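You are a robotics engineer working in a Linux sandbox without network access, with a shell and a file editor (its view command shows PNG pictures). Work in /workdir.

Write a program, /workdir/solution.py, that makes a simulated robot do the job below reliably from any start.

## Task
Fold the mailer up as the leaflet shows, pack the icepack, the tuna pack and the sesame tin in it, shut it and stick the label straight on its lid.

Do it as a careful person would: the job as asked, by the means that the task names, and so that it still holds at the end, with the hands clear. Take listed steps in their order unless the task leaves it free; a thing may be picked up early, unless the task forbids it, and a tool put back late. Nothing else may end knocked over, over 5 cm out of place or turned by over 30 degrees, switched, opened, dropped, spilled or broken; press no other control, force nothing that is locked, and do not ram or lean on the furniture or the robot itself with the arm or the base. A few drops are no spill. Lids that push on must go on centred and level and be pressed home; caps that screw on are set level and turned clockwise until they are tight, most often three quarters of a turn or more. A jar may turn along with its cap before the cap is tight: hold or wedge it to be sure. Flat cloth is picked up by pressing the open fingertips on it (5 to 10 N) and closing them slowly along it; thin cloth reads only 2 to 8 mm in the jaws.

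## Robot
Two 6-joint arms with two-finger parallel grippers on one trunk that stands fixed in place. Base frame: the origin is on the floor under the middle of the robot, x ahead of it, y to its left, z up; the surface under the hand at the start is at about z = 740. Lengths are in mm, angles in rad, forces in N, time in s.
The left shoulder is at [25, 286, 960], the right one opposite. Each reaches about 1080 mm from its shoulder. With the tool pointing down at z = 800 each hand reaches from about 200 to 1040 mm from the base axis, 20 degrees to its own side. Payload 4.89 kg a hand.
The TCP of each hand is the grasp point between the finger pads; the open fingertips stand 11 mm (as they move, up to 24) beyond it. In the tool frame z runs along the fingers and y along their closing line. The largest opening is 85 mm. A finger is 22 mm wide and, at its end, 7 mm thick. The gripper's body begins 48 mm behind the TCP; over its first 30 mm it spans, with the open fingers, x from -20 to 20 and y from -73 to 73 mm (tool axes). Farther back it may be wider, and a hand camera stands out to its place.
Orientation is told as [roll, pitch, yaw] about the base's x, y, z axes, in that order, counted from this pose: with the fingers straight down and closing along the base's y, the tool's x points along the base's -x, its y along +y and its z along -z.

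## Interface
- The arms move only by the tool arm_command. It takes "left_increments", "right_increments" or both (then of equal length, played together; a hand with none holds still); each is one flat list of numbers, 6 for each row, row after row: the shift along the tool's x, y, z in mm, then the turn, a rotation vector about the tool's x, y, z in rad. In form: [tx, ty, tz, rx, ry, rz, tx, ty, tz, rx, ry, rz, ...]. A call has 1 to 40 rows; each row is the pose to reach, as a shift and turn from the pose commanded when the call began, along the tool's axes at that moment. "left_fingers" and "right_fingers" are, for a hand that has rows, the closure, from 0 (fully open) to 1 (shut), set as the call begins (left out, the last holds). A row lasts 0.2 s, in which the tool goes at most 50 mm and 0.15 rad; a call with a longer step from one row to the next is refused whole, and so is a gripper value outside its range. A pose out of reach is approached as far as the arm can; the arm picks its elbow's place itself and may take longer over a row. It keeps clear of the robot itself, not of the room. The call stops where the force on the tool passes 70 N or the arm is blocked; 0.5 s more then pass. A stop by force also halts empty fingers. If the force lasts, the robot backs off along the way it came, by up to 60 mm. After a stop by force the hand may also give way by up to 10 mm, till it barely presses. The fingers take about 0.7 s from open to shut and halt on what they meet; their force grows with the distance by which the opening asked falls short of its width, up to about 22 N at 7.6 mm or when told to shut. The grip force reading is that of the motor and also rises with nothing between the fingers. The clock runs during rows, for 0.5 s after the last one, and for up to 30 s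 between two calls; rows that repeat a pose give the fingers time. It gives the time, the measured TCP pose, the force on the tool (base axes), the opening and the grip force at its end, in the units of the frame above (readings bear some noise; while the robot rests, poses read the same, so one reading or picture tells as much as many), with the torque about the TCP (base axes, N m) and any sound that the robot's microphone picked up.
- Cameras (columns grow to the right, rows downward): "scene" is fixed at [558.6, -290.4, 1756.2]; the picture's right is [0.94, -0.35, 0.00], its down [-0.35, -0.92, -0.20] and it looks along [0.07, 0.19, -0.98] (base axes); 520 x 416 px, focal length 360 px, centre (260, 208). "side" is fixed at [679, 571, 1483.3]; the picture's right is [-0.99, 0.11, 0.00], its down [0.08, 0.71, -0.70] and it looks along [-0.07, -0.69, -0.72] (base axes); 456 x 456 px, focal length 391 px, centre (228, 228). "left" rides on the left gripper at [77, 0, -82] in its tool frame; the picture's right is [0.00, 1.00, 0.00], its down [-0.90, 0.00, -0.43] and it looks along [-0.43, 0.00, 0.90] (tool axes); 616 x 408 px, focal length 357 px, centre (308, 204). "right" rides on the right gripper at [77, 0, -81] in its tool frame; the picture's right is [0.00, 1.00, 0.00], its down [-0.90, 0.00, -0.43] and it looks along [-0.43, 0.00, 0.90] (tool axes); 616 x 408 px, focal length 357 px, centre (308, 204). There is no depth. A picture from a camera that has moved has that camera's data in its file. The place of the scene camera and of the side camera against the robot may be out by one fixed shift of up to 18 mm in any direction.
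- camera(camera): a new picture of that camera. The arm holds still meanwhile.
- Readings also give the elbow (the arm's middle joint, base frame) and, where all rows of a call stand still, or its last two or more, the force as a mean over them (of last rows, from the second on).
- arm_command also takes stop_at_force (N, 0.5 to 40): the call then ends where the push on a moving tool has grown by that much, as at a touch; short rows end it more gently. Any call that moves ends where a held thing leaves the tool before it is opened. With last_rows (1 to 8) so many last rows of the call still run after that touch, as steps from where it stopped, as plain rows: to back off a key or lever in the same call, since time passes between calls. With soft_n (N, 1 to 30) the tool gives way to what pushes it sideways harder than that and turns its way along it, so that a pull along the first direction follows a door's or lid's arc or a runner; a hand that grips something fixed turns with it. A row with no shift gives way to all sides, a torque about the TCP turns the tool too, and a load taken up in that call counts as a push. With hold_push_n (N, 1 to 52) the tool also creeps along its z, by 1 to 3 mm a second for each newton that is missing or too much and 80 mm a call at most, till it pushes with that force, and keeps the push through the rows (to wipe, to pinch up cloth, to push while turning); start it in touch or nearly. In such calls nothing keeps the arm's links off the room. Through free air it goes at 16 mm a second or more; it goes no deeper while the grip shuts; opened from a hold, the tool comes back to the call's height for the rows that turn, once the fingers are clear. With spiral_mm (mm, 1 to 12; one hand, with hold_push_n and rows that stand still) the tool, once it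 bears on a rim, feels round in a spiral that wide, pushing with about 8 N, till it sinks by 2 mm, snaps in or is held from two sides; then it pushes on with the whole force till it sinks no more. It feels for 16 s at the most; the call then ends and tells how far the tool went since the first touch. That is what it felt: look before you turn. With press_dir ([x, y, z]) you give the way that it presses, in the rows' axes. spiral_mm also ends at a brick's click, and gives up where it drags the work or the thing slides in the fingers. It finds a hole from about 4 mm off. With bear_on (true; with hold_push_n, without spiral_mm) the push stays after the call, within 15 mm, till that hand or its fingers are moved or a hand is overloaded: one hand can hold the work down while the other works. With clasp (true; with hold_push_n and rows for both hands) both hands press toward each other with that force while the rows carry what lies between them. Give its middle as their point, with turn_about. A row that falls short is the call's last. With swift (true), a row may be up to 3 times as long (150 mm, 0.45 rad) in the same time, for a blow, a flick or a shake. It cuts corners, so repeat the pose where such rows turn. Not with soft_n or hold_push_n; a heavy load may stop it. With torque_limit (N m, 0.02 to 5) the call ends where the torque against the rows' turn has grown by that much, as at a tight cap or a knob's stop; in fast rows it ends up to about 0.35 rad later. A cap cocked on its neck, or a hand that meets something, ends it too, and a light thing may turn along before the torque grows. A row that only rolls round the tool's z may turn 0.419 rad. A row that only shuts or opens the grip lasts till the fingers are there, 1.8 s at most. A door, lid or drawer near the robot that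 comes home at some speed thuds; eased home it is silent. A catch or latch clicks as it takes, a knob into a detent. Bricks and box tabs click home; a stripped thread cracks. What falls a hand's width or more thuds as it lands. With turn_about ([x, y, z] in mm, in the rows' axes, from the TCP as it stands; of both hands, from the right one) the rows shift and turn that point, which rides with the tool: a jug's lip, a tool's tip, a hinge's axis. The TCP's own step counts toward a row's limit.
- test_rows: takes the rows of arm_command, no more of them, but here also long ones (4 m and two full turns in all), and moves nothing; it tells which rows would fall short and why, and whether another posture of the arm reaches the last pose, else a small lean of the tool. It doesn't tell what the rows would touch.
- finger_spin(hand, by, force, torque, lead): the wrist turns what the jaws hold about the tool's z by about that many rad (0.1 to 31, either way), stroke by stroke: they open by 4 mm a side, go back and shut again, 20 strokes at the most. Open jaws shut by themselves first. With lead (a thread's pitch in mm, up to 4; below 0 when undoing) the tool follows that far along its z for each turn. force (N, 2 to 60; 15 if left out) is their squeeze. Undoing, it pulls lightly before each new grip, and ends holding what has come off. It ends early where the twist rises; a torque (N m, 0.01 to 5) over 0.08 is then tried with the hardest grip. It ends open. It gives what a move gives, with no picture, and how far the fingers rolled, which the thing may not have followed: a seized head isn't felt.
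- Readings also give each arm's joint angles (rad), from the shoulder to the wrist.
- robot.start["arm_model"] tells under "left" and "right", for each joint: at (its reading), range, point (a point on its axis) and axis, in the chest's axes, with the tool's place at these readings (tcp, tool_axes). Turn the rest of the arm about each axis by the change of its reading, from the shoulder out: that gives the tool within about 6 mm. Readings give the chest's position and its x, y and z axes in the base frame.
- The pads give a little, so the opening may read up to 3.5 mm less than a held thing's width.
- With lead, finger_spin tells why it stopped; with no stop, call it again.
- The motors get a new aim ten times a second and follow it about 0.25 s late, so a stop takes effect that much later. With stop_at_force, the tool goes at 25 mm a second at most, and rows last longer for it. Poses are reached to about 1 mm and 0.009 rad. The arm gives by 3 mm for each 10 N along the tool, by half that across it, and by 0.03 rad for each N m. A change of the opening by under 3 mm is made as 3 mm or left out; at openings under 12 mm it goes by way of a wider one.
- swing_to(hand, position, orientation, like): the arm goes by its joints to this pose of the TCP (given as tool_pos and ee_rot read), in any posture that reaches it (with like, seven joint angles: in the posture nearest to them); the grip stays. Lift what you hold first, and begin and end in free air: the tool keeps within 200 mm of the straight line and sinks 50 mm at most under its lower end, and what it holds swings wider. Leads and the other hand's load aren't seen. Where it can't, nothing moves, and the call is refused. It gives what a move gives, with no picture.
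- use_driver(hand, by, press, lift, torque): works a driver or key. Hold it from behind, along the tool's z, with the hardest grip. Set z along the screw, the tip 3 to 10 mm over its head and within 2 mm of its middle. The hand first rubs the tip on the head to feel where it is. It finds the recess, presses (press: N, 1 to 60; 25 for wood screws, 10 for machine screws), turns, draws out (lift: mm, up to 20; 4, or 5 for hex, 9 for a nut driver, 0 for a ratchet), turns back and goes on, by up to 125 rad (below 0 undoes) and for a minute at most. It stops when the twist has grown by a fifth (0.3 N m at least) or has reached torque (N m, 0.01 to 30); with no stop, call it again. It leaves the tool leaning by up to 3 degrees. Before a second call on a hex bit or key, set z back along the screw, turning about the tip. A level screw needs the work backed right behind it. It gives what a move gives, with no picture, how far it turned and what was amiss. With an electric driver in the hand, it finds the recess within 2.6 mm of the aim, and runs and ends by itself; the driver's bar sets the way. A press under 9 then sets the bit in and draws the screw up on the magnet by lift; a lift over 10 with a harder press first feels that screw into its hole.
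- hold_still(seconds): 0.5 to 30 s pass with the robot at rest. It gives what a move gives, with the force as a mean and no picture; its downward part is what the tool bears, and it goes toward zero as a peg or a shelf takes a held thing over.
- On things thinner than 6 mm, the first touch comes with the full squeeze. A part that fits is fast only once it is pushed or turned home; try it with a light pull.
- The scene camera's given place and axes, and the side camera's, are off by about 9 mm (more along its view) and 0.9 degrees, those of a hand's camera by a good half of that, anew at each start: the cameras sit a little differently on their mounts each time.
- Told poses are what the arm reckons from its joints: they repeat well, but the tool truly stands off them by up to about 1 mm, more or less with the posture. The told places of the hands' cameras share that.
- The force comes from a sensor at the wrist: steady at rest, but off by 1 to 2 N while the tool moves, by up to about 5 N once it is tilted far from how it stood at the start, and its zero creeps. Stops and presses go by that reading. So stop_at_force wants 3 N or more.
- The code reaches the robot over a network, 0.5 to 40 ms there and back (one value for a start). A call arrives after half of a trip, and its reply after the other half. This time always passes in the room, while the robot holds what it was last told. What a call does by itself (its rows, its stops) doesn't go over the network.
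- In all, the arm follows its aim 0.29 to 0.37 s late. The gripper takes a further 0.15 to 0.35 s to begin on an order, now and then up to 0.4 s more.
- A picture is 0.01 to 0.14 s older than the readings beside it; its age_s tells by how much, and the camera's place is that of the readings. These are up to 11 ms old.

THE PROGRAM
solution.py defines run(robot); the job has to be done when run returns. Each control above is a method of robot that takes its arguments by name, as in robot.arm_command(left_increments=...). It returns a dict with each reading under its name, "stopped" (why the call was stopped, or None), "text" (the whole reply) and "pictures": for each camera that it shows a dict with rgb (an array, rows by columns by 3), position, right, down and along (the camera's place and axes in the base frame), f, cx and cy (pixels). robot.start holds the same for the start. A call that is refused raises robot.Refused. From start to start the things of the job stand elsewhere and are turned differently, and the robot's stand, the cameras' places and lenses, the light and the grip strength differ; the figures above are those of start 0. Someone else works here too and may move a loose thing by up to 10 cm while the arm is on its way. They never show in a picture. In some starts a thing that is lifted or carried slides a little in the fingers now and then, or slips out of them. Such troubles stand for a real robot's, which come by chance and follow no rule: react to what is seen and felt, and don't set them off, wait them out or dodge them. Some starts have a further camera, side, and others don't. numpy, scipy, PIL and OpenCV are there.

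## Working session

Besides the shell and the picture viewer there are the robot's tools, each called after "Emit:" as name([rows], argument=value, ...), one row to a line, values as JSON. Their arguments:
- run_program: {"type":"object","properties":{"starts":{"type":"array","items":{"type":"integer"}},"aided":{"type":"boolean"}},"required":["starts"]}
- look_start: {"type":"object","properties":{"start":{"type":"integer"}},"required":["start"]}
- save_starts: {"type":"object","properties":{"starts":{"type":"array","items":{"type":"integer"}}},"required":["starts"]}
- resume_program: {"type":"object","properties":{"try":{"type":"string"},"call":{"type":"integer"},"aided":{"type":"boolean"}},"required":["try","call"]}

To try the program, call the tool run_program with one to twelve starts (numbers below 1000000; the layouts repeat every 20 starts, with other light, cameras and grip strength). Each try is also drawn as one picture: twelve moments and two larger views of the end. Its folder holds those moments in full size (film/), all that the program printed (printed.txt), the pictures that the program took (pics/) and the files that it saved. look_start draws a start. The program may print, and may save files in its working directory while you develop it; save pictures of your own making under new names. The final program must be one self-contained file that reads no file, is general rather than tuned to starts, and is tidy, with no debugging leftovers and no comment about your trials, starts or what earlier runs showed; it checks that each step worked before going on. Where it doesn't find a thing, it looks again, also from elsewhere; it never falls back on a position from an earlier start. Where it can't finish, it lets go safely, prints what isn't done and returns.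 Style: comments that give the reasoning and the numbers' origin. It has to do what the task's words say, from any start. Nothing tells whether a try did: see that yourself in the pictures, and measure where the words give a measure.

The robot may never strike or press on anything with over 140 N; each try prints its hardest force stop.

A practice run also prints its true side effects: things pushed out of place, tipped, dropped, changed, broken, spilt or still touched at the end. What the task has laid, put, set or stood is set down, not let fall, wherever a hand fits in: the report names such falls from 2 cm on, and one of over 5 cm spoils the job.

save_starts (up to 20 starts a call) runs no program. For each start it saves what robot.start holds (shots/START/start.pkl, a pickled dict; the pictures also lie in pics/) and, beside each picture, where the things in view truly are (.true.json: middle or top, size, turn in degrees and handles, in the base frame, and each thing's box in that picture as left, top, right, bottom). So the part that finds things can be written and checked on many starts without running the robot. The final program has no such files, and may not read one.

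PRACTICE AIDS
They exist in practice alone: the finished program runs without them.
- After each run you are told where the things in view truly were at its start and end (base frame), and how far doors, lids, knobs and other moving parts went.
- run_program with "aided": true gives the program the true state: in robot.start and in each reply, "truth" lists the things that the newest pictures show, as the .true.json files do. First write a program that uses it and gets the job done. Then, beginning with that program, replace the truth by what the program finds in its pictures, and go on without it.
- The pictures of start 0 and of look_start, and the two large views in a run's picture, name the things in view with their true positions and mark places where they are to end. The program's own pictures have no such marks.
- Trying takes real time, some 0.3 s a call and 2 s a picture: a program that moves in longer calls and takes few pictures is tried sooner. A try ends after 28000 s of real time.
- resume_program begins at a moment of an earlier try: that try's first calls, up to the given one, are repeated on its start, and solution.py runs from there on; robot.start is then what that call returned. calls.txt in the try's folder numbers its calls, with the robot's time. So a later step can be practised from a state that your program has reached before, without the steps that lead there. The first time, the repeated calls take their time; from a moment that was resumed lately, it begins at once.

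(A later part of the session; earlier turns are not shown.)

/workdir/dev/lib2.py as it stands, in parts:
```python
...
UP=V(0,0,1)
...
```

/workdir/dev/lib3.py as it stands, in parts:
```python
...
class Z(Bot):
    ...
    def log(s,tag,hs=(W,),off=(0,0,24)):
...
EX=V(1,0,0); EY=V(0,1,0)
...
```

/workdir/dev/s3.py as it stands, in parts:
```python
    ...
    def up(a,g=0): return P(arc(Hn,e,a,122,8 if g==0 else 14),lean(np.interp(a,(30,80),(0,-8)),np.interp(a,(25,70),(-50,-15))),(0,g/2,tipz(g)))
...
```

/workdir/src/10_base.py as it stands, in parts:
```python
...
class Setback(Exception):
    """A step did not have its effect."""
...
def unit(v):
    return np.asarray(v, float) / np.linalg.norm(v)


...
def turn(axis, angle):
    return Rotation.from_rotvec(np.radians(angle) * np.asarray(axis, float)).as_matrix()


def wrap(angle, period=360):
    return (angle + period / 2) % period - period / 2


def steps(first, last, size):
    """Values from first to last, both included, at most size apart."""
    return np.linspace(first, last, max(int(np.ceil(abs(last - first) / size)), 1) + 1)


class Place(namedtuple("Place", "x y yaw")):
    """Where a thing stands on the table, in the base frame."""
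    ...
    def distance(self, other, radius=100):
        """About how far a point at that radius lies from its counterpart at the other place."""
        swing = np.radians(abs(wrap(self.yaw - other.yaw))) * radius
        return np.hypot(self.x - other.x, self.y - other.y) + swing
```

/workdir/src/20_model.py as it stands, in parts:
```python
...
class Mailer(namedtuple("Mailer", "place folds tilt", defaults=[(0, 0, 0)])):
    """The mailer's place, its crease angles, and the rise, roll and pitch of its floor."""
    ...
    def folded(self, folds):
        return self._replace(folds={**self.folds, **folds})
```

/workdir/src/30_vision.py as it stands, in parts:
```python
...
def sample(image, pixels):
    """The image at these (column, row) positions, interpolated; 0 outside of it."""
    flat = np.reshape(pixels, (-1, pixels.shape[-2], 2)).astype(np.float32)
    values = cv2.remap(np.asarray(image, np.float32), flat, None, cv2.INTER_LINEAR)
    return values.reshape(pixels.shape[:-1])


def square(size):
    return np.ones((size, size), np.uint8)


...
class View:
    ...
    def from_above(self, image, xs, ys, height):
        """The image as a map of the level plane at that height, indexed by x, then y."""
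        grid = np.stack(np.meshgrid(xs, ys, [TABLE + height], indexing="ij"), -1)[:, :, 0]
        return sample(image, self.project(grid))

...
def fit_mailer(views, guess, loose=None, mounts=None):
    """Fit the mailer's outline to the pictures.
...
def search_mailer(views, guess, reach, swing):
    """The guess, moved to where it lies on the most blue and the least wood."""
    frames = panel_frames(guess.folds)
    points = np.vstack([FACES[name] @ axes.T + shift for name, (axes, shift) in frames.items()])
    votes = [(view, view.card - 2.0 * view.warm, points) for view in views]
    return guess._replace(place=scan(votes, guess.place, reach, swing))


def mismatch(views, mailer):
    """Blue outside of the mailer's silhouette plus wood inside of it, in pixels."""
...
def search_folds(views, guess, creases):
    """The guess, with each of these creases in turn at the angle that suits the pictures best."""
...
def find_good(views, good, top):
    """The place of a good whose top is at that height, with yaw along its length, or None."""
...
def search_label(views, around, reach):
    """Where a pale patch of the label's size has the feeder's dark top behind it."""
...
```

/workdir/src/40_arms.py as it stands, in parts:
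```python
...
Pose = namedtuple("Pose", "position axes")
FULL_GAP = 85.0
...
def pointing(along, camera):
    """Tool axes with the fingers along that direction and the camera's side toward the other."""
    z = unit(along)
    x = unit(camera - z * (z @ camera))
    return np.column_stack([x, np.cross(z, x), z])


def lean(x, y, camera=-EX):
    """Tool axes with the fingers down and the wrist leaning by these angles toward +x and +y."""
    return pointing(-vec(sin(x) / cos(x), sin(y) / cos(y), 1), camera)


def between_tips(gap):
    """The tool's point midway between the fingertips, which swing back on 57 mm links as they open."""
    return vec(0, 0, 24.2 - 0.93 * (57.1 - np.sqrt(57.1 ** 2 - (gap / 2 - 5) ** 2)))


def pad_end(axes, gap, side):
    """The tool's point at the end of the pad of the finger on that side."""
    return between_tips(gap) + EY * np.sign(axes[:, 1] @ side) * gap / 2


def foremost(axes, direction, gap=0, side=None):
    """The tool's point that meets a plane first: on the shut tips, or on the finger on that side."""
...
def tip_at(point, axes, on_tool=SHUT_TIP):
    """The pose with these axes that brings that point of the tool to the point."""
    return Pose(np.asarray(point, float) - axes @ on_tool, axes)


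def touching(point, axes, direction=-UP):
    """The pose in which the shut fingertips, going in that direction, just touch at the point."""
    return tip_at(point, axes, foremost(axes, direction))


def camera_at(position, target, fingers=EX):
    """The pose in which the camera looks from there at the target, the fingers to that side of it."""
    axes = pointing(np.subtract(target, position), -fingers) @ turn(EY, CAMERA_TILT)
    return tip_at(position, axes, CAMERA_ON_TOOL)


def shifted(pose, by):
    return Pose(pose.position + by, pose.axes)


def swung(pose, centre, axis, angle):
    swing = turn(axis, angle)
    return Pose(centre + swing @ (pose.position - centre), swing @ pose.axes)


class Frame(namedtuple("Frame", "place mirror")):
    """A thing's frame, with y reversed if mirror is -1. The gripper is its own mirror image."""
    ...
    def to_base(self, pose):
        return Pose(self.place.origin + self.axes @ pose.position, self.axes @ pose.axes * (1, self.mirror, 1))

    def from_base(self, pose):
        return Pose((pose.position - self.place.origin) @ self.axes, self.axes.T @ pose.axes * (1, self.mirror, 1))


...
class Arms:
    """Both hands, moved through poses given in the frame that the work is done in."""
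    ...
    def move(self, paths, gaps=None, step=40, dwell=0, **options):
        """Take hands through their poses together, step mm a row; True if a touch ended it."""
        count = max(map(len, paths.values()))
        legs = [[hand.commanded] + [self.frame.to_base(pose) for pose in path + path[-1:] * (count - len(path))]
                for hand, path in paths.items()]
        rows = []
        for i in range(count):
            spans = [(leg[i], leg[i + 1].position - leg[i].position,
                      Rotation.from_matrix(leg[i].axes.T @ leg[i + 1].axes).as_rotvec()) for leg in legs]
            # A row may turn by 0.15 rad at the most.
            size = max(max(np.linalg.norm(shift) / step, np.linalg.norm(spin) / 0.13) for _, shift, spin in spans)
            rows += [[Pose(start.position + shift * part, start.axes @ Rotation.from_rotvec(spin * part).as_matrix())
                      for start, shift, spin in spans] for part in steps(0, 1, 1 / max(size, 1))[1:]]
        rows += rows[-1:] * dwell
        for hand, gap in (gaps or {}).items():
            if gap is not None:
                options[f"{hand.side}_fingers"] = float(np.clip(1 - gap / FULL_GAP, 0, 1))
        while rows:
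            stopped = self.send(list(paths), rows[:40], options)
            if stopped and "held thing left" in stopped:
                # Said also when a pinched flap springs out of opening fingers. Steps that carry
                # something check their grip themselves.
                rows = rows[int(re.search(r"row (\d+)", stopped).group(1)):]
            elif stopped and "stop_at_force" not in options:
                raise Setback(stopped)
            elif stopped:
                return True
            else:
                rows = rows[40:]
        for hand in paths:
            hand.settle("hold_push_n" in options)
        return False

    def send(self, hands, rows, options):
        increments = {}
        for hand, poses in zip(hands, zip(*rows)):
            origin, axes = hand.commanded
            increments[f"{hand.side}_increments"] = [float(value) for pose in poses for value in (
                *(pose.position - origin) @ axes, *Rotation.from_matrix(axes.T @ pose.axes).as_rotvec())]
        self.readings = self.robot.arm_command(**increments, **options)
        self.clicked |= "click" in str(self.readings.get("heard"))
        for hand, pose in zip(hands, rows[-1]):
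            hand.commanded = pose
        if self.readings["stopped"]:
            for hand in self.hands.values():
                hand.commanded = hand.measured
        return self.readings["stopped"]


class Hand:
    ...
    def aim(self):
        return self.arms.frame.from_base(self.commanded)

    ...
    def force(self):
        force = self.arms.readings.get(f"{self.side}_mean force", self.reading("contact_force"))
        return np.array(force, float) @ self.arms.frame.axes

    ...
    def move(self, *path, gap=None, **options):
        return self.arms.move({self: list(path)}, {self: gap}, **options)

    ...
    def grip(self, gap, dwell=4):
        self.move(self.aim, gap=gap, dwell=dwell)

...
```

```bash
cd /workdir && python3 - <<'EOF_PY'
s=open('src/40_arms.py').read()
old=s[s.index("        count = max(map(len, paths.values()))"):s.index("        for hand, gap in (gaps or {}).items():")]
new='''        hands, count = list(paths), max(map(len, paths.values()))
        stations = [[self.frame.to_base(path[min(i, len(path) - 1)]) for path in paths.values()] for i in range(count)]
        rows = self.fill_in(hands, stations + stations[-1:] * dwell, step)
'''
s=s.replace(old,new)
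s=s.replace("stopped = self.send(list(paths), rows[:40], options)","stopped = self.send(hands, rows[:40], options)")
s=s.replace('''rows = rows[int(re.search(r"row (\\d+)", stopped).group(1)):]''','''rows = self.fill_in(hands, rows[int(re.search(r"row (\\d+)", stopped).group(1)) - 1:], step)''')
s=s.replace("        for hand in paths:\n            hand.settle","        for hand in hands:\n            hand.settle")
s=s.replace('''    def send(self, hands, rows, options):''','''    @staticmethod
    def fill_in(hands, stations, step):
        """Rows through the stations, at most step mm and 0.13 rad apart (the robot allows 0.15)."""
        rows = []
        for starts, ends in zip([[hand.commanded for hand in hands]] + stations, stations):
            legs = [(a, b.position - a.position, Rotation.from_matrix(a.axes.T @ b.axes).as_rotvec())
                    for a, b in zip(starts, ends)]
            size = max(max(np.linalg.norm(shift) / step, np.linalg.norm(spin) / 0.13, 1) for _, shift, spin in legs)
            rows += [[Pose(a.position + shift * part, a.axes @ Rotation.from_rotvec(spin * part).as_matrix())
                      for a, shift, spin in legs] for part in steps(0, size, 1)[1:] / size]
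        return rows

    def send(self, hands, rows, options):''')
open('src/40_arms.py','w').write(s)
EOF_PY
cat > src/50_room.py <<'EOF_SRC'
# ---------------------------------------------------------------- choosing where to work

def zone(*boxes):
    """Points that fill boxes given as (x from, x to, y from, y to)."""
    return np.array([(x, y, 0) for x0, x1, y0, y1 in boxes for x in steps(x0, x1, 25) for y in steps(y0, y1, 25)])


# What the card and the hands sweep in the mailer's frame, with the worker on the -y side:
# first below the top of the tray's goods, then below the top of the feeder.
Sweep = namedtuple("Sweep", "low high")
BLANK = zone((-122, 195, -136, 136), (-53, 53, -238, 238), (195, 286, -90, 90))
BACK_WALL_SWEEP = Sweep(np.vstack([BLANK, zone((130, 260, -140, -50), (-30, 10, 150, 260))]),
                        zone((130, 320, -250, -50), (-110, 50, 150, 290)))
EARS_SWEEP = Sweep(zone((-130, 130, -270, -85), (-53, 53, -238, 260)), zone((-220, 180, -320, 0), (-110, 50, 150, 290)))
SIDE_WALL_SWEEP = Sweep(zone((-35, 20, -370, -238), (-53, 53, -238, 90)), zone((-110, 50, -400, -90)))
LID_SWEEP = Sweep(zone((-53, 53, -90, 90)), zone((-53, 190, -140, 140), (30, 80, -330, -90)))


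def mirrored(sweep, mirror):
    return Sweep(*(points * (1, mirror, 1) for points in sweep))


class Room:
    """A map of the table's free top: whatever looked like wood in any picture, and the blank."""

    CELL = 5
    XS, YS = np.arange(200, 1300, CELL), np.arange(-900, 900, CELL)

    def __init__(self, views, mailer, goods, label):
        free = np.zeros((len(self.XS), len(self.YS)), np.uint8)
        for view in views:
            # The floor is redder than the table's wood, and everything else is greyer or bluer.
            tint = np.log(view.smooth[..., 1:] / view.smooth[..., :1])
            usual = np.median(tint[view.warm & (tint[..., 0] > -0.45)], axis=0)
            wood = (abs(tint - usual) < (0.14, 0.3)).all(axis=2)
            free |= view.from_above(wood, self.XS, self.YS, 0) > 0.5
        beside = abs(self.YS - mailer.place.y) < 450
        self.edge = self.XS[np.argmax(free[:, beside].mean(axis=1) > 0.4)]
        # The blank may be 10 mm off as yet, as the cameras' mounts are still unknown.
        covered = np.zeros_like(free)
        for panel in PANELS.values():
            corners = mailer.place.to_base([(x, y, 0) for x, y in panel.outline])
            cv2.fillPoly(covered, [np.int32(self.cells(corners).round())], 1)
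        free |= cv2.dilate(covered, square(5))
        free[self.XS < self.edge + 15] = 1
        free = cv2.morphologyEx(free, cv2.MORPH_CLOSE, square(4))
        self.mark(free, label, 52, 0)
        # No part of the tray is farther than 100 mm from a good.
        free_above = free.copy()
        for place in goods:
            self.mark(free_above, place, 110, 1)
        self.margins = [self.CELL * (cv2.distanceTransform(area, cv2.DIST_L2, 5)
                                     - cv2.distanceTransform(1 - area, cv2.DIST_L2, 5)) for area in (free, free_above)]

    def cells(self, points):
        return (points[..., 1::-1] - (self.YS[0], self.XS[0])) / self.CELL

    def mark(self, area, place, radius, value):
        cv2.circle(area, np.int32(self.cells(place.origin).round()).tolist(), radius // self.CELL, value, -1)

    def clearance(self, sweep, places):
        """How far the sweep keeps from everything else, with the mailer at each of these places."""
        x, y, yaw = np.array(places).T[..., None]
        least = np.inf
        for (along, across, _), margin in zip((points.T for points in sweep), self.margins):
            placed = np.stack([x + along * cos(yaw) - across * sin(yaw), y + along * sin(yaw) + across * cos(yaw)], -1)
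            least = np.minimum(least, sample(margin, self.cells(placed)).min(axis=1))
        return least

    def best_place(self, sweeps, now):
        """The place for this work, and its merit in mm of clearance."""
        # The floor has to lie on the table, and the wrists have to clear the robot's trunk. Beyond
        # that, near and square to the robot suits both arms best.
        nearest = max(self.edge + 75, NEAREST_WORK)
        places = [now] + [Place(x, y, yaw) for x in nearest + np.arange(0, 61, 10)
                          for y in np.arange(-220, 221, 10) for yaw in np.arange(-15, 16, 5)]
        x, y, yaw = np.array(places).T
        merit = np.min([self.clearance(sweep, places) for sweep in sweeps], axis=0).clip(max=30)
        merit -= 0.1 * abs(x - nearest) + 0.04 * abs(y) + 0.5 * abs(yaw)
        merit[0] += 6 if now.x > nearest - 8 else -np.inf
        return places[merit.argmax()], merit.max()

    def way(self, start, end, sweep):
        """Places from start to end, bowed sideways or turning early or late if that clears more."""
        parts = steps(0, 1, 10 / max(start.distance(end), 10))[1:]
        change = vec(end.x - start.x, end.y - start.y, wrap(end.yaw - start.yaw))
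        ways = [[Place(*(start + change * (t, t, t ** late) + EY * bow * sin(180 * t))) for t in parts]
                for bow in (0, 25, -25) for late in (1, 2, 0.6)]
        return max(ways, key=lambda places: self.clearance(sweep, places).clip(max=10).sum())


NEAREST_WORK = 500

EOF_SRC
cat > src/60_job.py <<'EOF_SRC'
# ---------------------------------------------------------------- the job

class Crease(namedtuple("Crease", "hinge flat")):
    """A point on a level crease, and the direction in which its panel lies when flat."""

    def along(self, angle):
        return self.flat * cos(angle) + UP * sin(angle)

    def inward(self, angle):
        return UP * cos(angle) - self.flat * sin(angle)

    def point(self, angle, radius, outside=0.0, y=0.0):
        """On the panel at that angle, or that far outside of its middle plane."""
        return self.hinge + self.along(angle) * radius - self.inward(angle) * outside + EY * y


BACK = Crease(vec(51.5, 0, 1.5), EX)
FRONT = Crease(vec(-51.5, 0, 1.5), -EX)
LID_HINGE = vec(51.5, 0, 71)
LID_TOP = 72.5
LABEL_Y = -20
OTHER = {"left": "right", "right": "left"}


def with_lid(angle, pose):
    """A pose given about the hinge of the upright lid, turned with the lid to that angle."""
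    return shifted(swung(pose, np.zeros(3), -EY, angle), LID_HINGE)


def require(condition, complaint):
    if not condition:
        raise Setback(complaint)


class Job:
    """The steps, each of which begins and ends with both hands up where their cameras see the mailer.

    A crease yields from about 16 degrees on and then springs back by a third of the rest, so
    every panel is bent well past the angle at which it is to stay.
    """

    def __init__(self, robot):
        self.arms = Arms(robot)
        self.mailer = self.room = self.label = None
        self.goods = {}
        self.worker, self.holder = self.arms.hands["right"], self.arms.hands["left"]

    # ------------------------------------------------------------ looking

    def take_sides(self, side):
        """Make that side's hand the worker, and work in the mailer's frame."""
        self.worker, self.holder = self.arms.hands[side], self.arms.hands[OTHER[side]]
        self.arms.frame = Frame(self.mailer.place, 1 if side == "right" else -1)

    def lookout(self, hand):
        """Beside the mailer and above the upright lid, with all of it in the picture."""
        return camera_at((-130, -210 if hand is self.worker else 210, 370), (40, 0, 50))

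    def stand_by(self, *hands):
        hands = hands or (self.worker, self.holder)
        self.arms.move({hand: [self.lookout(hand)] for hand in hands}, {hand: 0 for hand in hands}, dwell=1)

    def look_over_table(self, x):
        """Four pictures from high up that cover the table within the arms' reach."""
        self.arms.frame = Frame(Place(0, 0, 0), 1)
        hands, views = self.arms.hands.values(), []
        for ys in ((420, -100), (180, -340)):
            self.arms.move({hand: [camera_at((x, y, 540), (x + 120, y, 0))] for hand, y in zip(hands, ys)},
                           {hand: 0 for hand in hands}, dwell=1)
            views += [hand.view() for hand in hands]
        return views

    def survey(self):
        """Find the blank, the goods, the label and the free room between them."""
        views = []
        for x in (480, 580):
            views += self.look_over_table(x)
            rough = search_mailer(views, Mailer(Place(630, 0, 0), {}), 300, 180)
            self.mailer, support = fit_mailer(views, search_mailer(views, rough, 24, 12))
            self.goods = {good: find_good(views, good, TRAY_FLOOR + GOOD_HEIGHT) for good in GOODS}
            self.label = search_label(views, Place(700, 0, 0), 620)
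            if support > 80 and all(self.goods.values()):
                break
        require(support > 80, "the blank was not found")
        self.room = Room(views, self.mailer, filter(None, self.goods.values()), self.label)

    def locate(self, views, expected):
        """The mailer that suits the pictures best, and whether it truly suits them."""
        guess = self.mailer.folded(expected)
        # Creases at rest shift by a few degrees as their neighbours are folded.
        loose = {name: 8 if name in expected else 3 for name in guess.folds}
        card = sum(np.count_nonzero(view.card) for view in views)
        best = np.inf, guess
        for search in (lambda: guess, lambda: search_folds(views, best[1], expected),
                       lambda: search_mailer(views, guess, 140, 36),
                       lambda: search_folds(views, search_mailer(views, self.mailer, 140, 36), loose)):
            mailer, support = fit_mailer(views, search(), loose)
            misfit = mismatch(views, mailer) / max(card, 1)
            if support > 40 and misfit < best[0]:
                best = misfit, mailer
            if best[0] < 0.01:
                break
        return best[1], best[0] < 0.05

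    def look(self, expected=None, hands=None):
        """Update the mailer from the lookouts; expected holds the creases that were just worked on."""
        hands = hands or (self.worker, self.holder)
        for attempt in range(3):
            self.stand_by(*hands)
            views = [hand.view() for hand in hands] if attempt < 2 else self.look_over_table(480)
            mailer, seen = self.locate(views, expected or {})
            moved = mailer.place.distance(self.mailer.place)
            self.mailer = mailer
            self.take_sides(self.worker.side)
            if seen and moved < 40 and attempt < 2:
                return
        self.stand_by(*hands)
        self.mailer, seen = self.locate([hand.view() for hand in hands], expected or {})
        self.take_sides(self.worker.side)
        require(seen, "the mailer doesn't look as it should")

    def check_unmoved(self):
        """Just before the holder lands: is the mailer still where it was seen?"""
        mailer, support = fit_mailer([self.worker.view()], self.mailer)
        require(support > 25 and mailer.place.distance(self.mailer.place) < 5, "the mailer has been moved")

    def calibrate(self):
        """Find how each camera sits on its mount, from the flat blank seen in three directions."""
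        views = []
        for side in self.arms.hands:
            self.take_sides(side)
            self.stand_by()
            views.append(self.worker.view())
            aside = shifted(self.lookout(self.holder), vec(0, 130, 0))
            for fingers in (vec(0.3, 1, 0), vec(0.3, -1, 0)):
                self.arms.move({self.worker: [camera_at((0, -30, 330), (30, 0, 0), fingers)], self.holder: [aside]},
                               dwell=1)
                views.append(self.worker.view())
        mounts = {side: hand.mount for side, hand in self.arms.hands.items()}
        self.mailer, support = fit_mailer(views, self.mailer, mounts=mounts)
        self.take_sides(self.worker.side)
        self.stand_by()
        require(support > 500, "the pictures of the blank don't agree")

    # ------------------------------------------------------------ holding and moving the mailer

    def hold_down(self, x, y, force=45):
        """The holder presses on the flat card there, leaning out of the worker's way."""
        poses = [touching((x, y, CARD + height), lean(0, 50)) for height in (45, 15, 7, 1)]
        self.holder.move(poses[0], gap=0)
        if self.worker.aim.position[2] > 250:
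            self.check_unmoved()
        self.holder.move(*poses[1:], step=30)
        self.holder.push(force, -UP, dwell=8, bear_on=True)

    def lift_holder(self):
        # The arm is sprung by 0.3 mm for each newton, which has to be given back first.
        self.holder.shift(UP * 30, step=6)

    def pinch_front_wall(self, sweep=None):
        """The holder takes the front wall near its own end, and brings the mailer to where there is room."""
        holder, axes = self.holder, lean(0, 30, EY)
        pinch = tip_at((-51.5, 45, 48), axes, between_tips(3))
        holder.move(shifted(pinch, vec(-3, 25, 60)), gap=58)
        self.check_unmoved()
        holder.move(shifted(pinch, vec(-3, 10, 20)), pinch, step=15, dwell=1)
        holder.grip(0, dwell=5)
        require(1.5 < holder.gap < 5, "the front wall isn't in the fingers")
        if sweep:
            start = self.mailer.place
            end, _ = self.room.best_place([mirrored(sweep, self.arms.frame.mirror)], start)
            if end != start:
                way = self.room.way(start, end, LID_SWEEP)
                self.arms.move({hand: self.riding(hand.aim, way) for hand in (holder, self.worker)}, step=15, dwell=1)
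                self.mailer = self.mailer._replace(place=end)
                self.take_sides(self.worker.side)

    def release_front_wall(self):
        self.holder.grip(30, dwell=2)
        self.holder.shift((0, 35, 60))

    def riding(self, pose, places):
        """The path of a pose that is fixed to the mailer while this goes through those places."""
        frame = self.arms.frame
        return [frame.from_base(Frame(place, frame.mirror).to_base(pose)) for place in places]

    def slide_blank(self, end):
        """Two fingertips press on the floor; rubber holds on card better than card does on wood."""
        start = self.mailer.place
        self.take_sides("left" if start.y + end.y > 0 else "right")
        self.stand_by()
        axes = lean(0, 0, -EX if abs(wrap(start.yaw)) < 100 else EX)
        poses = [tip_at((0, 0, CARD + height), axes, between_tips(70)) for height in (150, 30, 8, 1)]
        self.worker.move(*poses, gap=70)
        self.worker.push(8, -UP, dwell=5)
        way = self.room.way(start, end, Sweep(BLANK, BLANK))
        self.worker.push(8, -UP, *self.riding(self.worker.aim, way), step=12, dwell=1)
        self.worker.shift(UP * 60, step=20)
        self.mailer = self.mailer._replace(place=end)
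        self.take_sides(self.worker.side)

    def bring_blank_to_work(self):
        """Move the blank to where its walls and ears can be folded; returns the side to begin from."""
        ears = [EARS_SWEEP, mirrored(EARS_SWEEP, -1)]
        plans = {side: self.room.best_place([mirrored(BACK_WALL_SWEEP, mirror)] + ears, self.mailer.place)
                 for side, mirror in (("right", 1), ("left", -1))}
        side = max(plans, key=lambda name: plans[name][1])
        self.take_sides(side)
        for _ in range(5):
            self.look()
            if self.mailer.place.distance(plans[side][0]) < 16:
                return side
            self.slide_blank(plans[side][0])
        raise Setback("the blank didn't slide")

    # ------------------------------------------------------------ folding

    def lift_by_edge(self, crease, y, radius, inward, camera, angle, push):
        """Lift a flat panel by the friction of one pad on its cut edge, so far that it stays ajar.

        The tool leans outward, so that the other finger clears the card. A slip leaves the edge
        a little off the table, where the pad gets a better hold if it leans more.
        """
        worker, gap = self.worker, 46
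        start = crease.point(0, radius, CARD / 2, y) - inward * 7
        for slant in (5, 12, 5, 12, 5):
            axes = pointing(inward * sin(slant) - UP * cos(slant), camera)
            pad = pad_end(axes, gap, -inward)
            worker.move(*(tip_at(start + UP * z, axes, pad) for z in (110, 40, 6)), gap=gap, step=30, dwell=1)
            worker.move(tip_at(start - UP * 2, axes, pad), step=1.5, stop_at_force=3)
            worker.shift(inward * 7.5 + UP * 0.3, step=2)
            for _ in range(2):
                worker.push(push, inward, dwell=5)
            held = True
            angles = np.linspace(0, angle, 4)
            for low, high in zip(angles, angles[1:]):
                origin = worker.point(pad) - crease.along(low) * radius
                path = [tip_at(origin + crease.along(a) * radius, axes, pad) for a in np.linspace(low, high, 5)[1:]]
                towards = turn(np.cross(crease.flat, UP), (low + high) / 2) @ inward
                worker.push(push, towards, *path, step=10)
                # With nothing to push against, the hand creeps on toward the crease.
                held = (worker.pose.position - path[-1].position) @ towards < 5
                if not held:
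                    break
            worker.shift(crease.along(high) * 16, step=8, dwell=1)
            if held:
                return pad
        raise Setback("the edge slipped off the finger")

    def fold_back_wall(self):
        """Back wall, lid and tuck flap rise as one; the crease nearest to the floor takes the bend."""
        worker = self.worker
        self.hold_down(-10, 156)
        if self.mailer.folds.get("back", 0) < 9:
            # The wing's slanting rear edge is the nearest one behind the wall. With more than about
            # 6 N on it the lid's crease would buckle.
            self.lift_by_edge(BACK, -102, 155.5, unit((-0.945, 0.326, 0)), vec(0.326, 0.945, 0), 51, 5.5)
            worker.shift((30, -40, 10), gap=0)
        else:
            worker.move(tip_at((150, -200, 200), lean(0, -20, vec(-1, 1, 0))))

        def axes(a):
            return lean(np.interp(a, (40, 90, 125, 150), (0, 15, 12, 0)), np.interp(a, (50, 110), (-50, -20)), EY)

        def under(a):
            return tip_at(BACK.point(a, 195, 14, np.interp(a, (40, 90), (-58, -50))), axes(a))

        def push(a, radius=195, y=-50):
            return touching(BACK.point(a, radius, CARD / 2, y), axes(a), BACK.inward(max(a, 90)))

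        def on_wall(a):
            # From 137 degrees on, the wall's ears meet the side panels and the arm gives way by 8 mm.
            return shifted(push(a, 58, 20), -UP * np.interp(a, (137, 146), (0, 8)))

        worker.move(*(tip_at(point, axes(0)) for point in ((246, -105, 100), (246, -95, 13), (246, -58, 13))), step=25)
        worker.move(*map(under, range(12, 86, 6)), *map(push, range(90, 121, 6)), step=25, dwell=1)
        slide = [push(120, 150, -30), push(120, 80, 10), on_wall(120)]
        worker.move(*slide, step=20, dwell=1)
        worker.move(*map(on_wall, steps(124, 160, 3)), step=6, dwell=4)
        worker.move(*map(on_wall, range(154, 120, -6)), *reversed(slide), *map(push, range(120, 79, -8)),
                    push(80, y=-130), step=20)
        worker.move(tip_at((40, -190, 240), lean(0, -20, vec(-1, 1, 0))))
        self.lift_holder()

    def fold_front_wall(self):
        """Raise the wall while the floor is held right behind it, then bend it over from outside."""
        worker = self.worker
        if self.mailer.folds.get("front", 0) < 40:
            self.hold_down(0, 66)
            pad = self.lift_by_edge(FRONT, 30, 70.5, EX, -EY, 39, 12)

            def lift(a, radius=56, y=0):
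                axes = lean(np.interp(a, (50, 85), (-30, -5)), 0, -EY)
                return tip_at(FRONT.point(a, radius, CARD / 2, y), axes, pad)

            # The outer finger goes under the wall, which rises between the two.
            below = [tip_at((x, 30, z), lift(0).axes, pad) for x, z in ((-135, 30), (-133, 5), (-112, 5))]
            rise = [lift(a, np.interp(a, (10, 40), (60, 56)), np.interp(a, (30, 80), (30, 0))) for a in steps(10, 108, 7)]
            worker.move(*below, *rise, *map(lift, steps(101, 52, 7)), lift(52, 100), step=12, dwell=1)
            self.lift_holder()
        self.hold_down(10, 156)

        def over(a, ahead=0.0):
            axes = lean(np.interp(a, (60, 100, 150), (-45, -30, -25)), 0, -EY)
            give = vec(ahead, 0, -np.interp(a, (137, 146), (0, 8)))
            return touching(FRONT.point(a, 57, CARD / 2, 20) + give, axes, FRONT.inward(max(a, 70)))

        worker.move(shifted(over(35), vec(-40, 0, 40)), shifted(over(35), -EX * 25), over(35), gap=0, dwell=1)
        ahead = 0.0
        for low, high in ((35, 136), (136, 141), (141, 146), (146, 150), (150, 154)):
            worker.move(*(over(a, ahead) for a in steps(low, high, 5)[1:]), step=8, dwell=2)
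            # The sprung arm would shove the blank along; give way to that push.
            ahead += 0.2 * (worker.force[0] + 2) - 0.8 * (high > 140)
        worker.move(*map(over, range(148, 70, -6)), step=10, dwell=1)
        worker.shift((-30, 0, 60))
        self.lift_holder()

    def fold_ears(self):
        """Push the two ears on the worker's side round until they nearly lie on their walls."""
        worker = self.worker
        self.hold_down(0, 156, 35)
        for sign in (1, -1):
            def push(a):
                radius, height, slant = (np.interp(a, (60, 100), ends) for ends in ((42, 34), (22, 15), (-60, -55)))
                along, outside = vec(-sign * sin(a), -cos(a), 0), vec(sign * cos(a), -sin(a), 0)
                axes = lean(sign * np.interp(a, (0, 90, 160), (25, 0, -10)), slant)
                contact = foremost(axes, -outside)
                pose = tip_at(vec(sign * 52.5, -85, 0) + along * radius + outside * CARD / 2, axes, contact)
                return shifted(pose, UP * (height - pose.position[2] - 22 * axes[2, 2]))

            behind = push(-40)
            worker.move(shifted(behind, vec(-0.4 * behind.position[0], -90, 70)), shifted(behind, vec(0, -45, 10)),
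                        behind, gap=0)
            worker.move(*map(push, steps(-30, 162, 10)), step=12, dwell=3)
            worker.move(*map(push, steps(152, 70, 10)), step=12, dwell=1)
            worker.shift((0, -50, 30))
        if all(self.mailer.folds.get(f"{self.holder.side} {ear}", 0) > 60 for ear in ("front ear", "back ear")):
            self.right_back_wall()
        self.lift_holder()

    def right_back_wall(self):
        """Folding its ears has opened the back wall by a few degrees; a push on the tuck flap restores it."""
        def push(a):
            return touching(BACK.point(a, 205, CARD / 2, -35), lean(12, -20), -EX)

        self.worker.move(shifted(push(68), vec(-90, -150, 40)), shifted(push(68), vec(0, -80, 50)),
                         *map(push, range(68, 105, 6)), dwell=1)
        self.worker.move(*map(push, range(98, 79, -6)), step=15)
        self.worker.shift((0, -130, 30))

    def fold_side_wall(self):
        """Raise the outer wall, roll the inner one over the ears, and push its tab into the slot."""
        worker, holder, x = self.worker, self.holder, -8
        outer, top = Crease(vec(x, -88.5, 1.5), -EY), Crease(vec(x, -83, 72), -EY)
        self.pinch_front_wall(SIDE_WALL_SWEEP)
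        level = holder.aim

        def rolled(a):
            # About the floor's far edge, which lifts the side panel enough for a finger to go under.
            return swung(level, vec(0, 88.5, 0), -EX, a)

        def under(a, gap=0):
            axes = lean(np.interp(a, (30, 80), (0, -8)), np.interp(a, (25, 70), (-50, -15)))
            return tip_at(outer.point(a, 122, 14 if gap else 8), axes, pad_end(axes, gap, EY))

        def inner_finger(point, gap, slant):
            axes = lean(-8, slant)
            return tip_at(point, axes, pad_end(axes, gap, EY))

        flat = lean(0, -50)
        worker.move(tip_at((x, -275, 60), flat), gap=0)
        self.arms.move({holder: [rolled(4), rolled(8)],
                        worker: [tip_at((x, -260, 30), flat), tip_at((x, -255, 10), flat)]}, step=12, dwell=1)
        worker.move(tip_at((x, -212, 10), flat), step=15)
        angles = range(10, 65, 6)
        self.arms.move({worker: [under(a) for a in angles],
                        holder: [rolled(np.interp(a, (10, 40), (8, 0))) for a in angles]}, step=15, dwell=1)
        # The fingers open while the inner one keeps the panel up. It then carries the inner wall over
        # the top, and the outer finger comes to stand outside of the outer wall.
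        worker.move(under(64), under(64, FULL_GAP), gap=FULL_GAP, step=30, dwell=2)
        worker.move(*(under(a, FULL_GAP) for a in (72, 81, 90)),
                    *(inner_finger(top.point(a, 53, np.interp(a, (100, 170), (14, 2))), FULL_GAP, -15)
                      for a in range(100, 191, 10)), step=20, dwell=1)
        for a, radius in ((205, 54), (220, 55), (235, 55), (250, 54), (262, 54)):
            point, slant = top.point(a, radius, CARD / 2) + vec(0, 1.5, -1), np.interp(a, (190, 250), (-15, 0))
            gap = (point[1] + 90.5) / cos(slant)
            worker.move(inner_finger(point, gap, slant), gap=gap, step=4, dwell=1)
        worker.move(inner_finger((x, -80, 18), 10, 0), gap=0, dwell=4)
        require(7 < worker.gap < 17, "the side wall isn't in the fingers")
        # The pads drag the inner wall down as they slip; the tab goes home at 30 to 45 N.
        worker.shift(-UP * 28, step=3.5, dwell=2)
        worker.move(worker.pose, step=5)
        worker.grip(30, dwell=3)
        worker.move(tip_at((x, -84, 95), lean(-8, 0)))
        seat = [touching((0, -84, z), lean(-5, 0)) for z in (84, 76, 73, 70, 67)]
        worker.move(seat[0], gap=0, dwell=3)
        worker.move(*seat[1:], step=3, dwell=2)
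        worker.shift(UP * 30, step=10)
        self.release_front_wall()

    def bend_lid_back(self):
        """The upright lid would be in the gripper's way; bent to 75 degrees it stays at about 35."""
        def push(a, away=CARD / 2):
            axes, face = lean(np.interp(a, (-75, 0), (-10, -35)), -15, -EY), turn(-EY, a)
            return touching(LID_HINGE + face @ (-away, -20, 88), axes, face @ EX)

        self.pinch_front_wall(LID_SWEEP)
        self.worker.move(shifted(push(0, 25), vec(-20, -60, 0)), push(0, 25), gap=0)
        self.worker.move(*map(push, steps(0, -75, 7.5)), step=15, dwell=1)
        self.worker.move(*map(push, steps(-67.5, -15, 7.5)), step=15, dwell=1)
        self.worker.shift((-30, -60, 20))
        self.release_front_wall()

EOF_SRC
```

```text
(no output)
```

```bash
cd /workdir; wc -l src/*.py dev/s*.py dev/lib*.py; cat src/10_base.py src/20_model.py
```

```text
   76 src/10_base.py
   91 src/20_model.py
  285 src/30_vision.py
  212 src/40_arms.py
   93 src/50_room.py
  413 src/60_job.py
   20 dev/s1.py
   37 dev/s2.py
   43 dev/s3.py
   27 dev/s4.py
   67 dev/s5.py
   23 dev/s6.py
   32 dev/s7.py
   58 dev/lib0.py
   60 dev/lib1.py
   45 dev/lib2.py
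  107 dev/lib3.py
 1689 total
"""Fold a roll-end mailer from its flat blank, pack it, shut it and label it.

Lengths are in mm, angles in degrees and forces in N. Most poses are given in the mailer's
frame: the origin is on the table under the middle of its floor, x points toward the lid,
y to the left and z up. One hand works while the other holds the mailer. Every fold is
written for a worker on the -y side; the other side's fold is its mirror image.
"""
import re
from collections import namedtuple

import cv2
import numpy as np
from scipy.spatial.transform import Rotation

TABLE = 740.0
EX, EY, UP = np.eye(3)


class Setback(Exception):
    """A step did not have its effect."""


# ---------------------------------------------------------------- geometry

def vec(*values):
    return np.array(values, float)


def unit(v):
    return np.asarray(v, float) / np.linalg.norm(v)


def sin(angle):
    return np.sin(np.radians(angle))


def cos(angle):
    return np.cos(np.radians(angle))


def turn(axis, angle):
    return Rotation.from_rotvec(np.radians(angle) * np.asarray(axis, float)).as_matrix()


def wrap(angle, period=360):
    return (angle + period / 2) % period - period / 2


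def steps(first, last, size):
    """Values from first to last, both included, at most size apart."""
    return np.linspace(first, last, max(int(np.ceil(abs(last - first) / size)), 1) + 1)


class Place(namedtuple("Place", "x y yaw")):
    """Where a thing stands on the table, in the base frame."""

    @property
    def origin(self):
        return vec(self.x, self.y, TABLE)

    @property
    def axes(self):
        return turn(UP, self.yaw)

    def to_base(self, points):
        return np.asarray(points, float) @ self.axes.T + self.origin

    def from_base(self, points):
        return (np.asarray(points, float) - self.origin) @ self.axes

    def distance(self, other, radius=100):
        """About how far a point at that radius lies from its counterpart at the other place."""
        swing = np.radians(abs(wrap(self.yaw - other.yaw))) * radius
        return np.hypot(self.x - other.x, self.y - other.y) + swing


# ---------------------------------------------------------------- the mailer

CARD = 3.0
Panel = namedtuple("Panel", "parent hinge axis outline")


def blank_panels():
    """The blank as measured from above: each panel's parent, crease and flat outline."""
    def both_halves(half):
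        return half + [(x, -y) for x, y in reversed(half)]

    panels = {
        "floor": Panel(None, (0, 0), EX, both_halves([(-51.5, 88.5), (51.5, 88.5)])),
        "front": Panel("floor", (-51.5, 0), EY, both_halves([
            (-111, 0), (-112.5, 5.5), (-116.5, 9.5), (-122, 11), (-122, 85), (-51.5, 85)])),
        "back": Panel("floor", (51.5, 0), -EY, both_halves([(51.5, 85), (121.5, 85)])),
        "lid": Panel("back", (121.5, 0), -EY, both_halves([(121.5, 79), (221.5, 79)])),
        "tuck": Panel("lid", (221.5, 0), -EY, both_halves([
            (221.5, 73.3), (265, 73.3), (272.7, 71.5), (279, 67), (283.5, 60.7), (285.5, 53)])),
    }
    ear = [(55, 85), (120, 85), (118.6, 109.5), (104.2, 133.8), (58.5, 133.8), (55, 130)]
    beside = {
        "front ear": ("front", 85, [(-x, y) for x, y in ear]),
        "back ear": ("back", 85, ear),
        "outer": ("floor", 88.5, [(-53.2, 88.5), (53.2, 88.5), (53.2, 159.5), (-53.2, 159.5)]),
        "top": ("{} outer", 158, [(-49.3, 158), (49.3, 158), (49.3, 165), (-49.3, 165)]),
        "inner": ("{} top", 165, [(-49.3, 165), (49.3, 165), (46.3, 234.5), (-46.3, 234.5)]),
        "wing": ("lid", 79, [(123, 79), (129.5, 97.5), (135.3, 108), (141, 116), (155, 130), (167, 139),
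                             (194, 139), (215, 79)]),
    }
    for side, sign in (("left", 1), ("right", -1)):
        for name, (parent, y, outline) in beside.items():
            panels[f"{side} {name}"] = Panel(parent.format(side), (0, sign * y), sign * EX,
                                             [(x, sign * y) for x, y in outline])
    return panels


PANELS = blank_panels()
CREASES = [name for name, panel in PANELS.items() if panel.parent]


def panel_frames(folds):
    """For these crease angles, each panel's rotation and shift from its flat position."""
    frames = {"floor": (np.eye(3), np.zeros(3))}
    for name in CREASES:
        panel = PANELS[name]
        axes, shift = frames[panel.parent]
        hinge, fold = vec(*panel.hinge, CARD / 2), turn(panel.axis, folds.get(name, 0))
        frames[name] = axes @ fold, shift + axes @ (hinge - fold @ hinge)
    return frames


def rim_points(outline, spacing):
    """Points along an outline, clear of its corners, and the outward normal at each."""
    corners = np.array(outline, float)
    sense = np.sign(cv2.contourArea(corners.astype(np.float32), oriented=True))
    points, normals = [], []
    for a, b in zip(corners, np.roll(corners, -1, axis=0)):
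        count = int(np.linalg.norm(b - a) / spacing)
        for i in range(count):
            points.append((*(a + (b - a) * (i + 0.5) / count), 0))
            normals.append(sense * np.cross((*unit(b - a), 0), UP))
    return np.reshape(points, (-1, 3)), np.reshape(normals, (-1, 3))


def face_points(outline, spacing):
    """A grid of points inside an outline."""
    corners = np.array(outline, np.float32)
    (x0, y0), (x1, y1) = corners.min(0) + 3, corners.max(0) - 3
    return np.array([(x, y, CARD / 2) for x in steps(x0, x1, spacing) for y in steps(y0, y1, spacing)
                     if cv2.pointPolygonTest(corners, (float(x), float(y)), False) > 0])


RIMS = {name: rim_points(panel.outline, 7) for name, panel in PANELS.items()}
FACES = {name: face_points(panel.outline, 25) for name, panel in PANELS.items()}


class Mailer(namedtuple("Mailer", "place folds tilt", defaults=[(0, 0, 0)])):
    """The mailer's place, its crease angles, and the rise, roll and pitch of its floor."""

    def frames(self):
        """Each panel's rotation and shift from the flat blank's coordinates to the base frame."""
        rise, roll, pitch = self.tilt
        axes = self.place.axes @ turn(EX, roll) @ turn(EY, pitch)
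        origin = self.place.origin + UP * rise
        return {name: (axes @ a, origin + axes @ t) for name, (a, t) in panel_frames(self.folds).items()}

    def folded(self, folds):
        return self._replace(folds={**self.folds, **folds})
```

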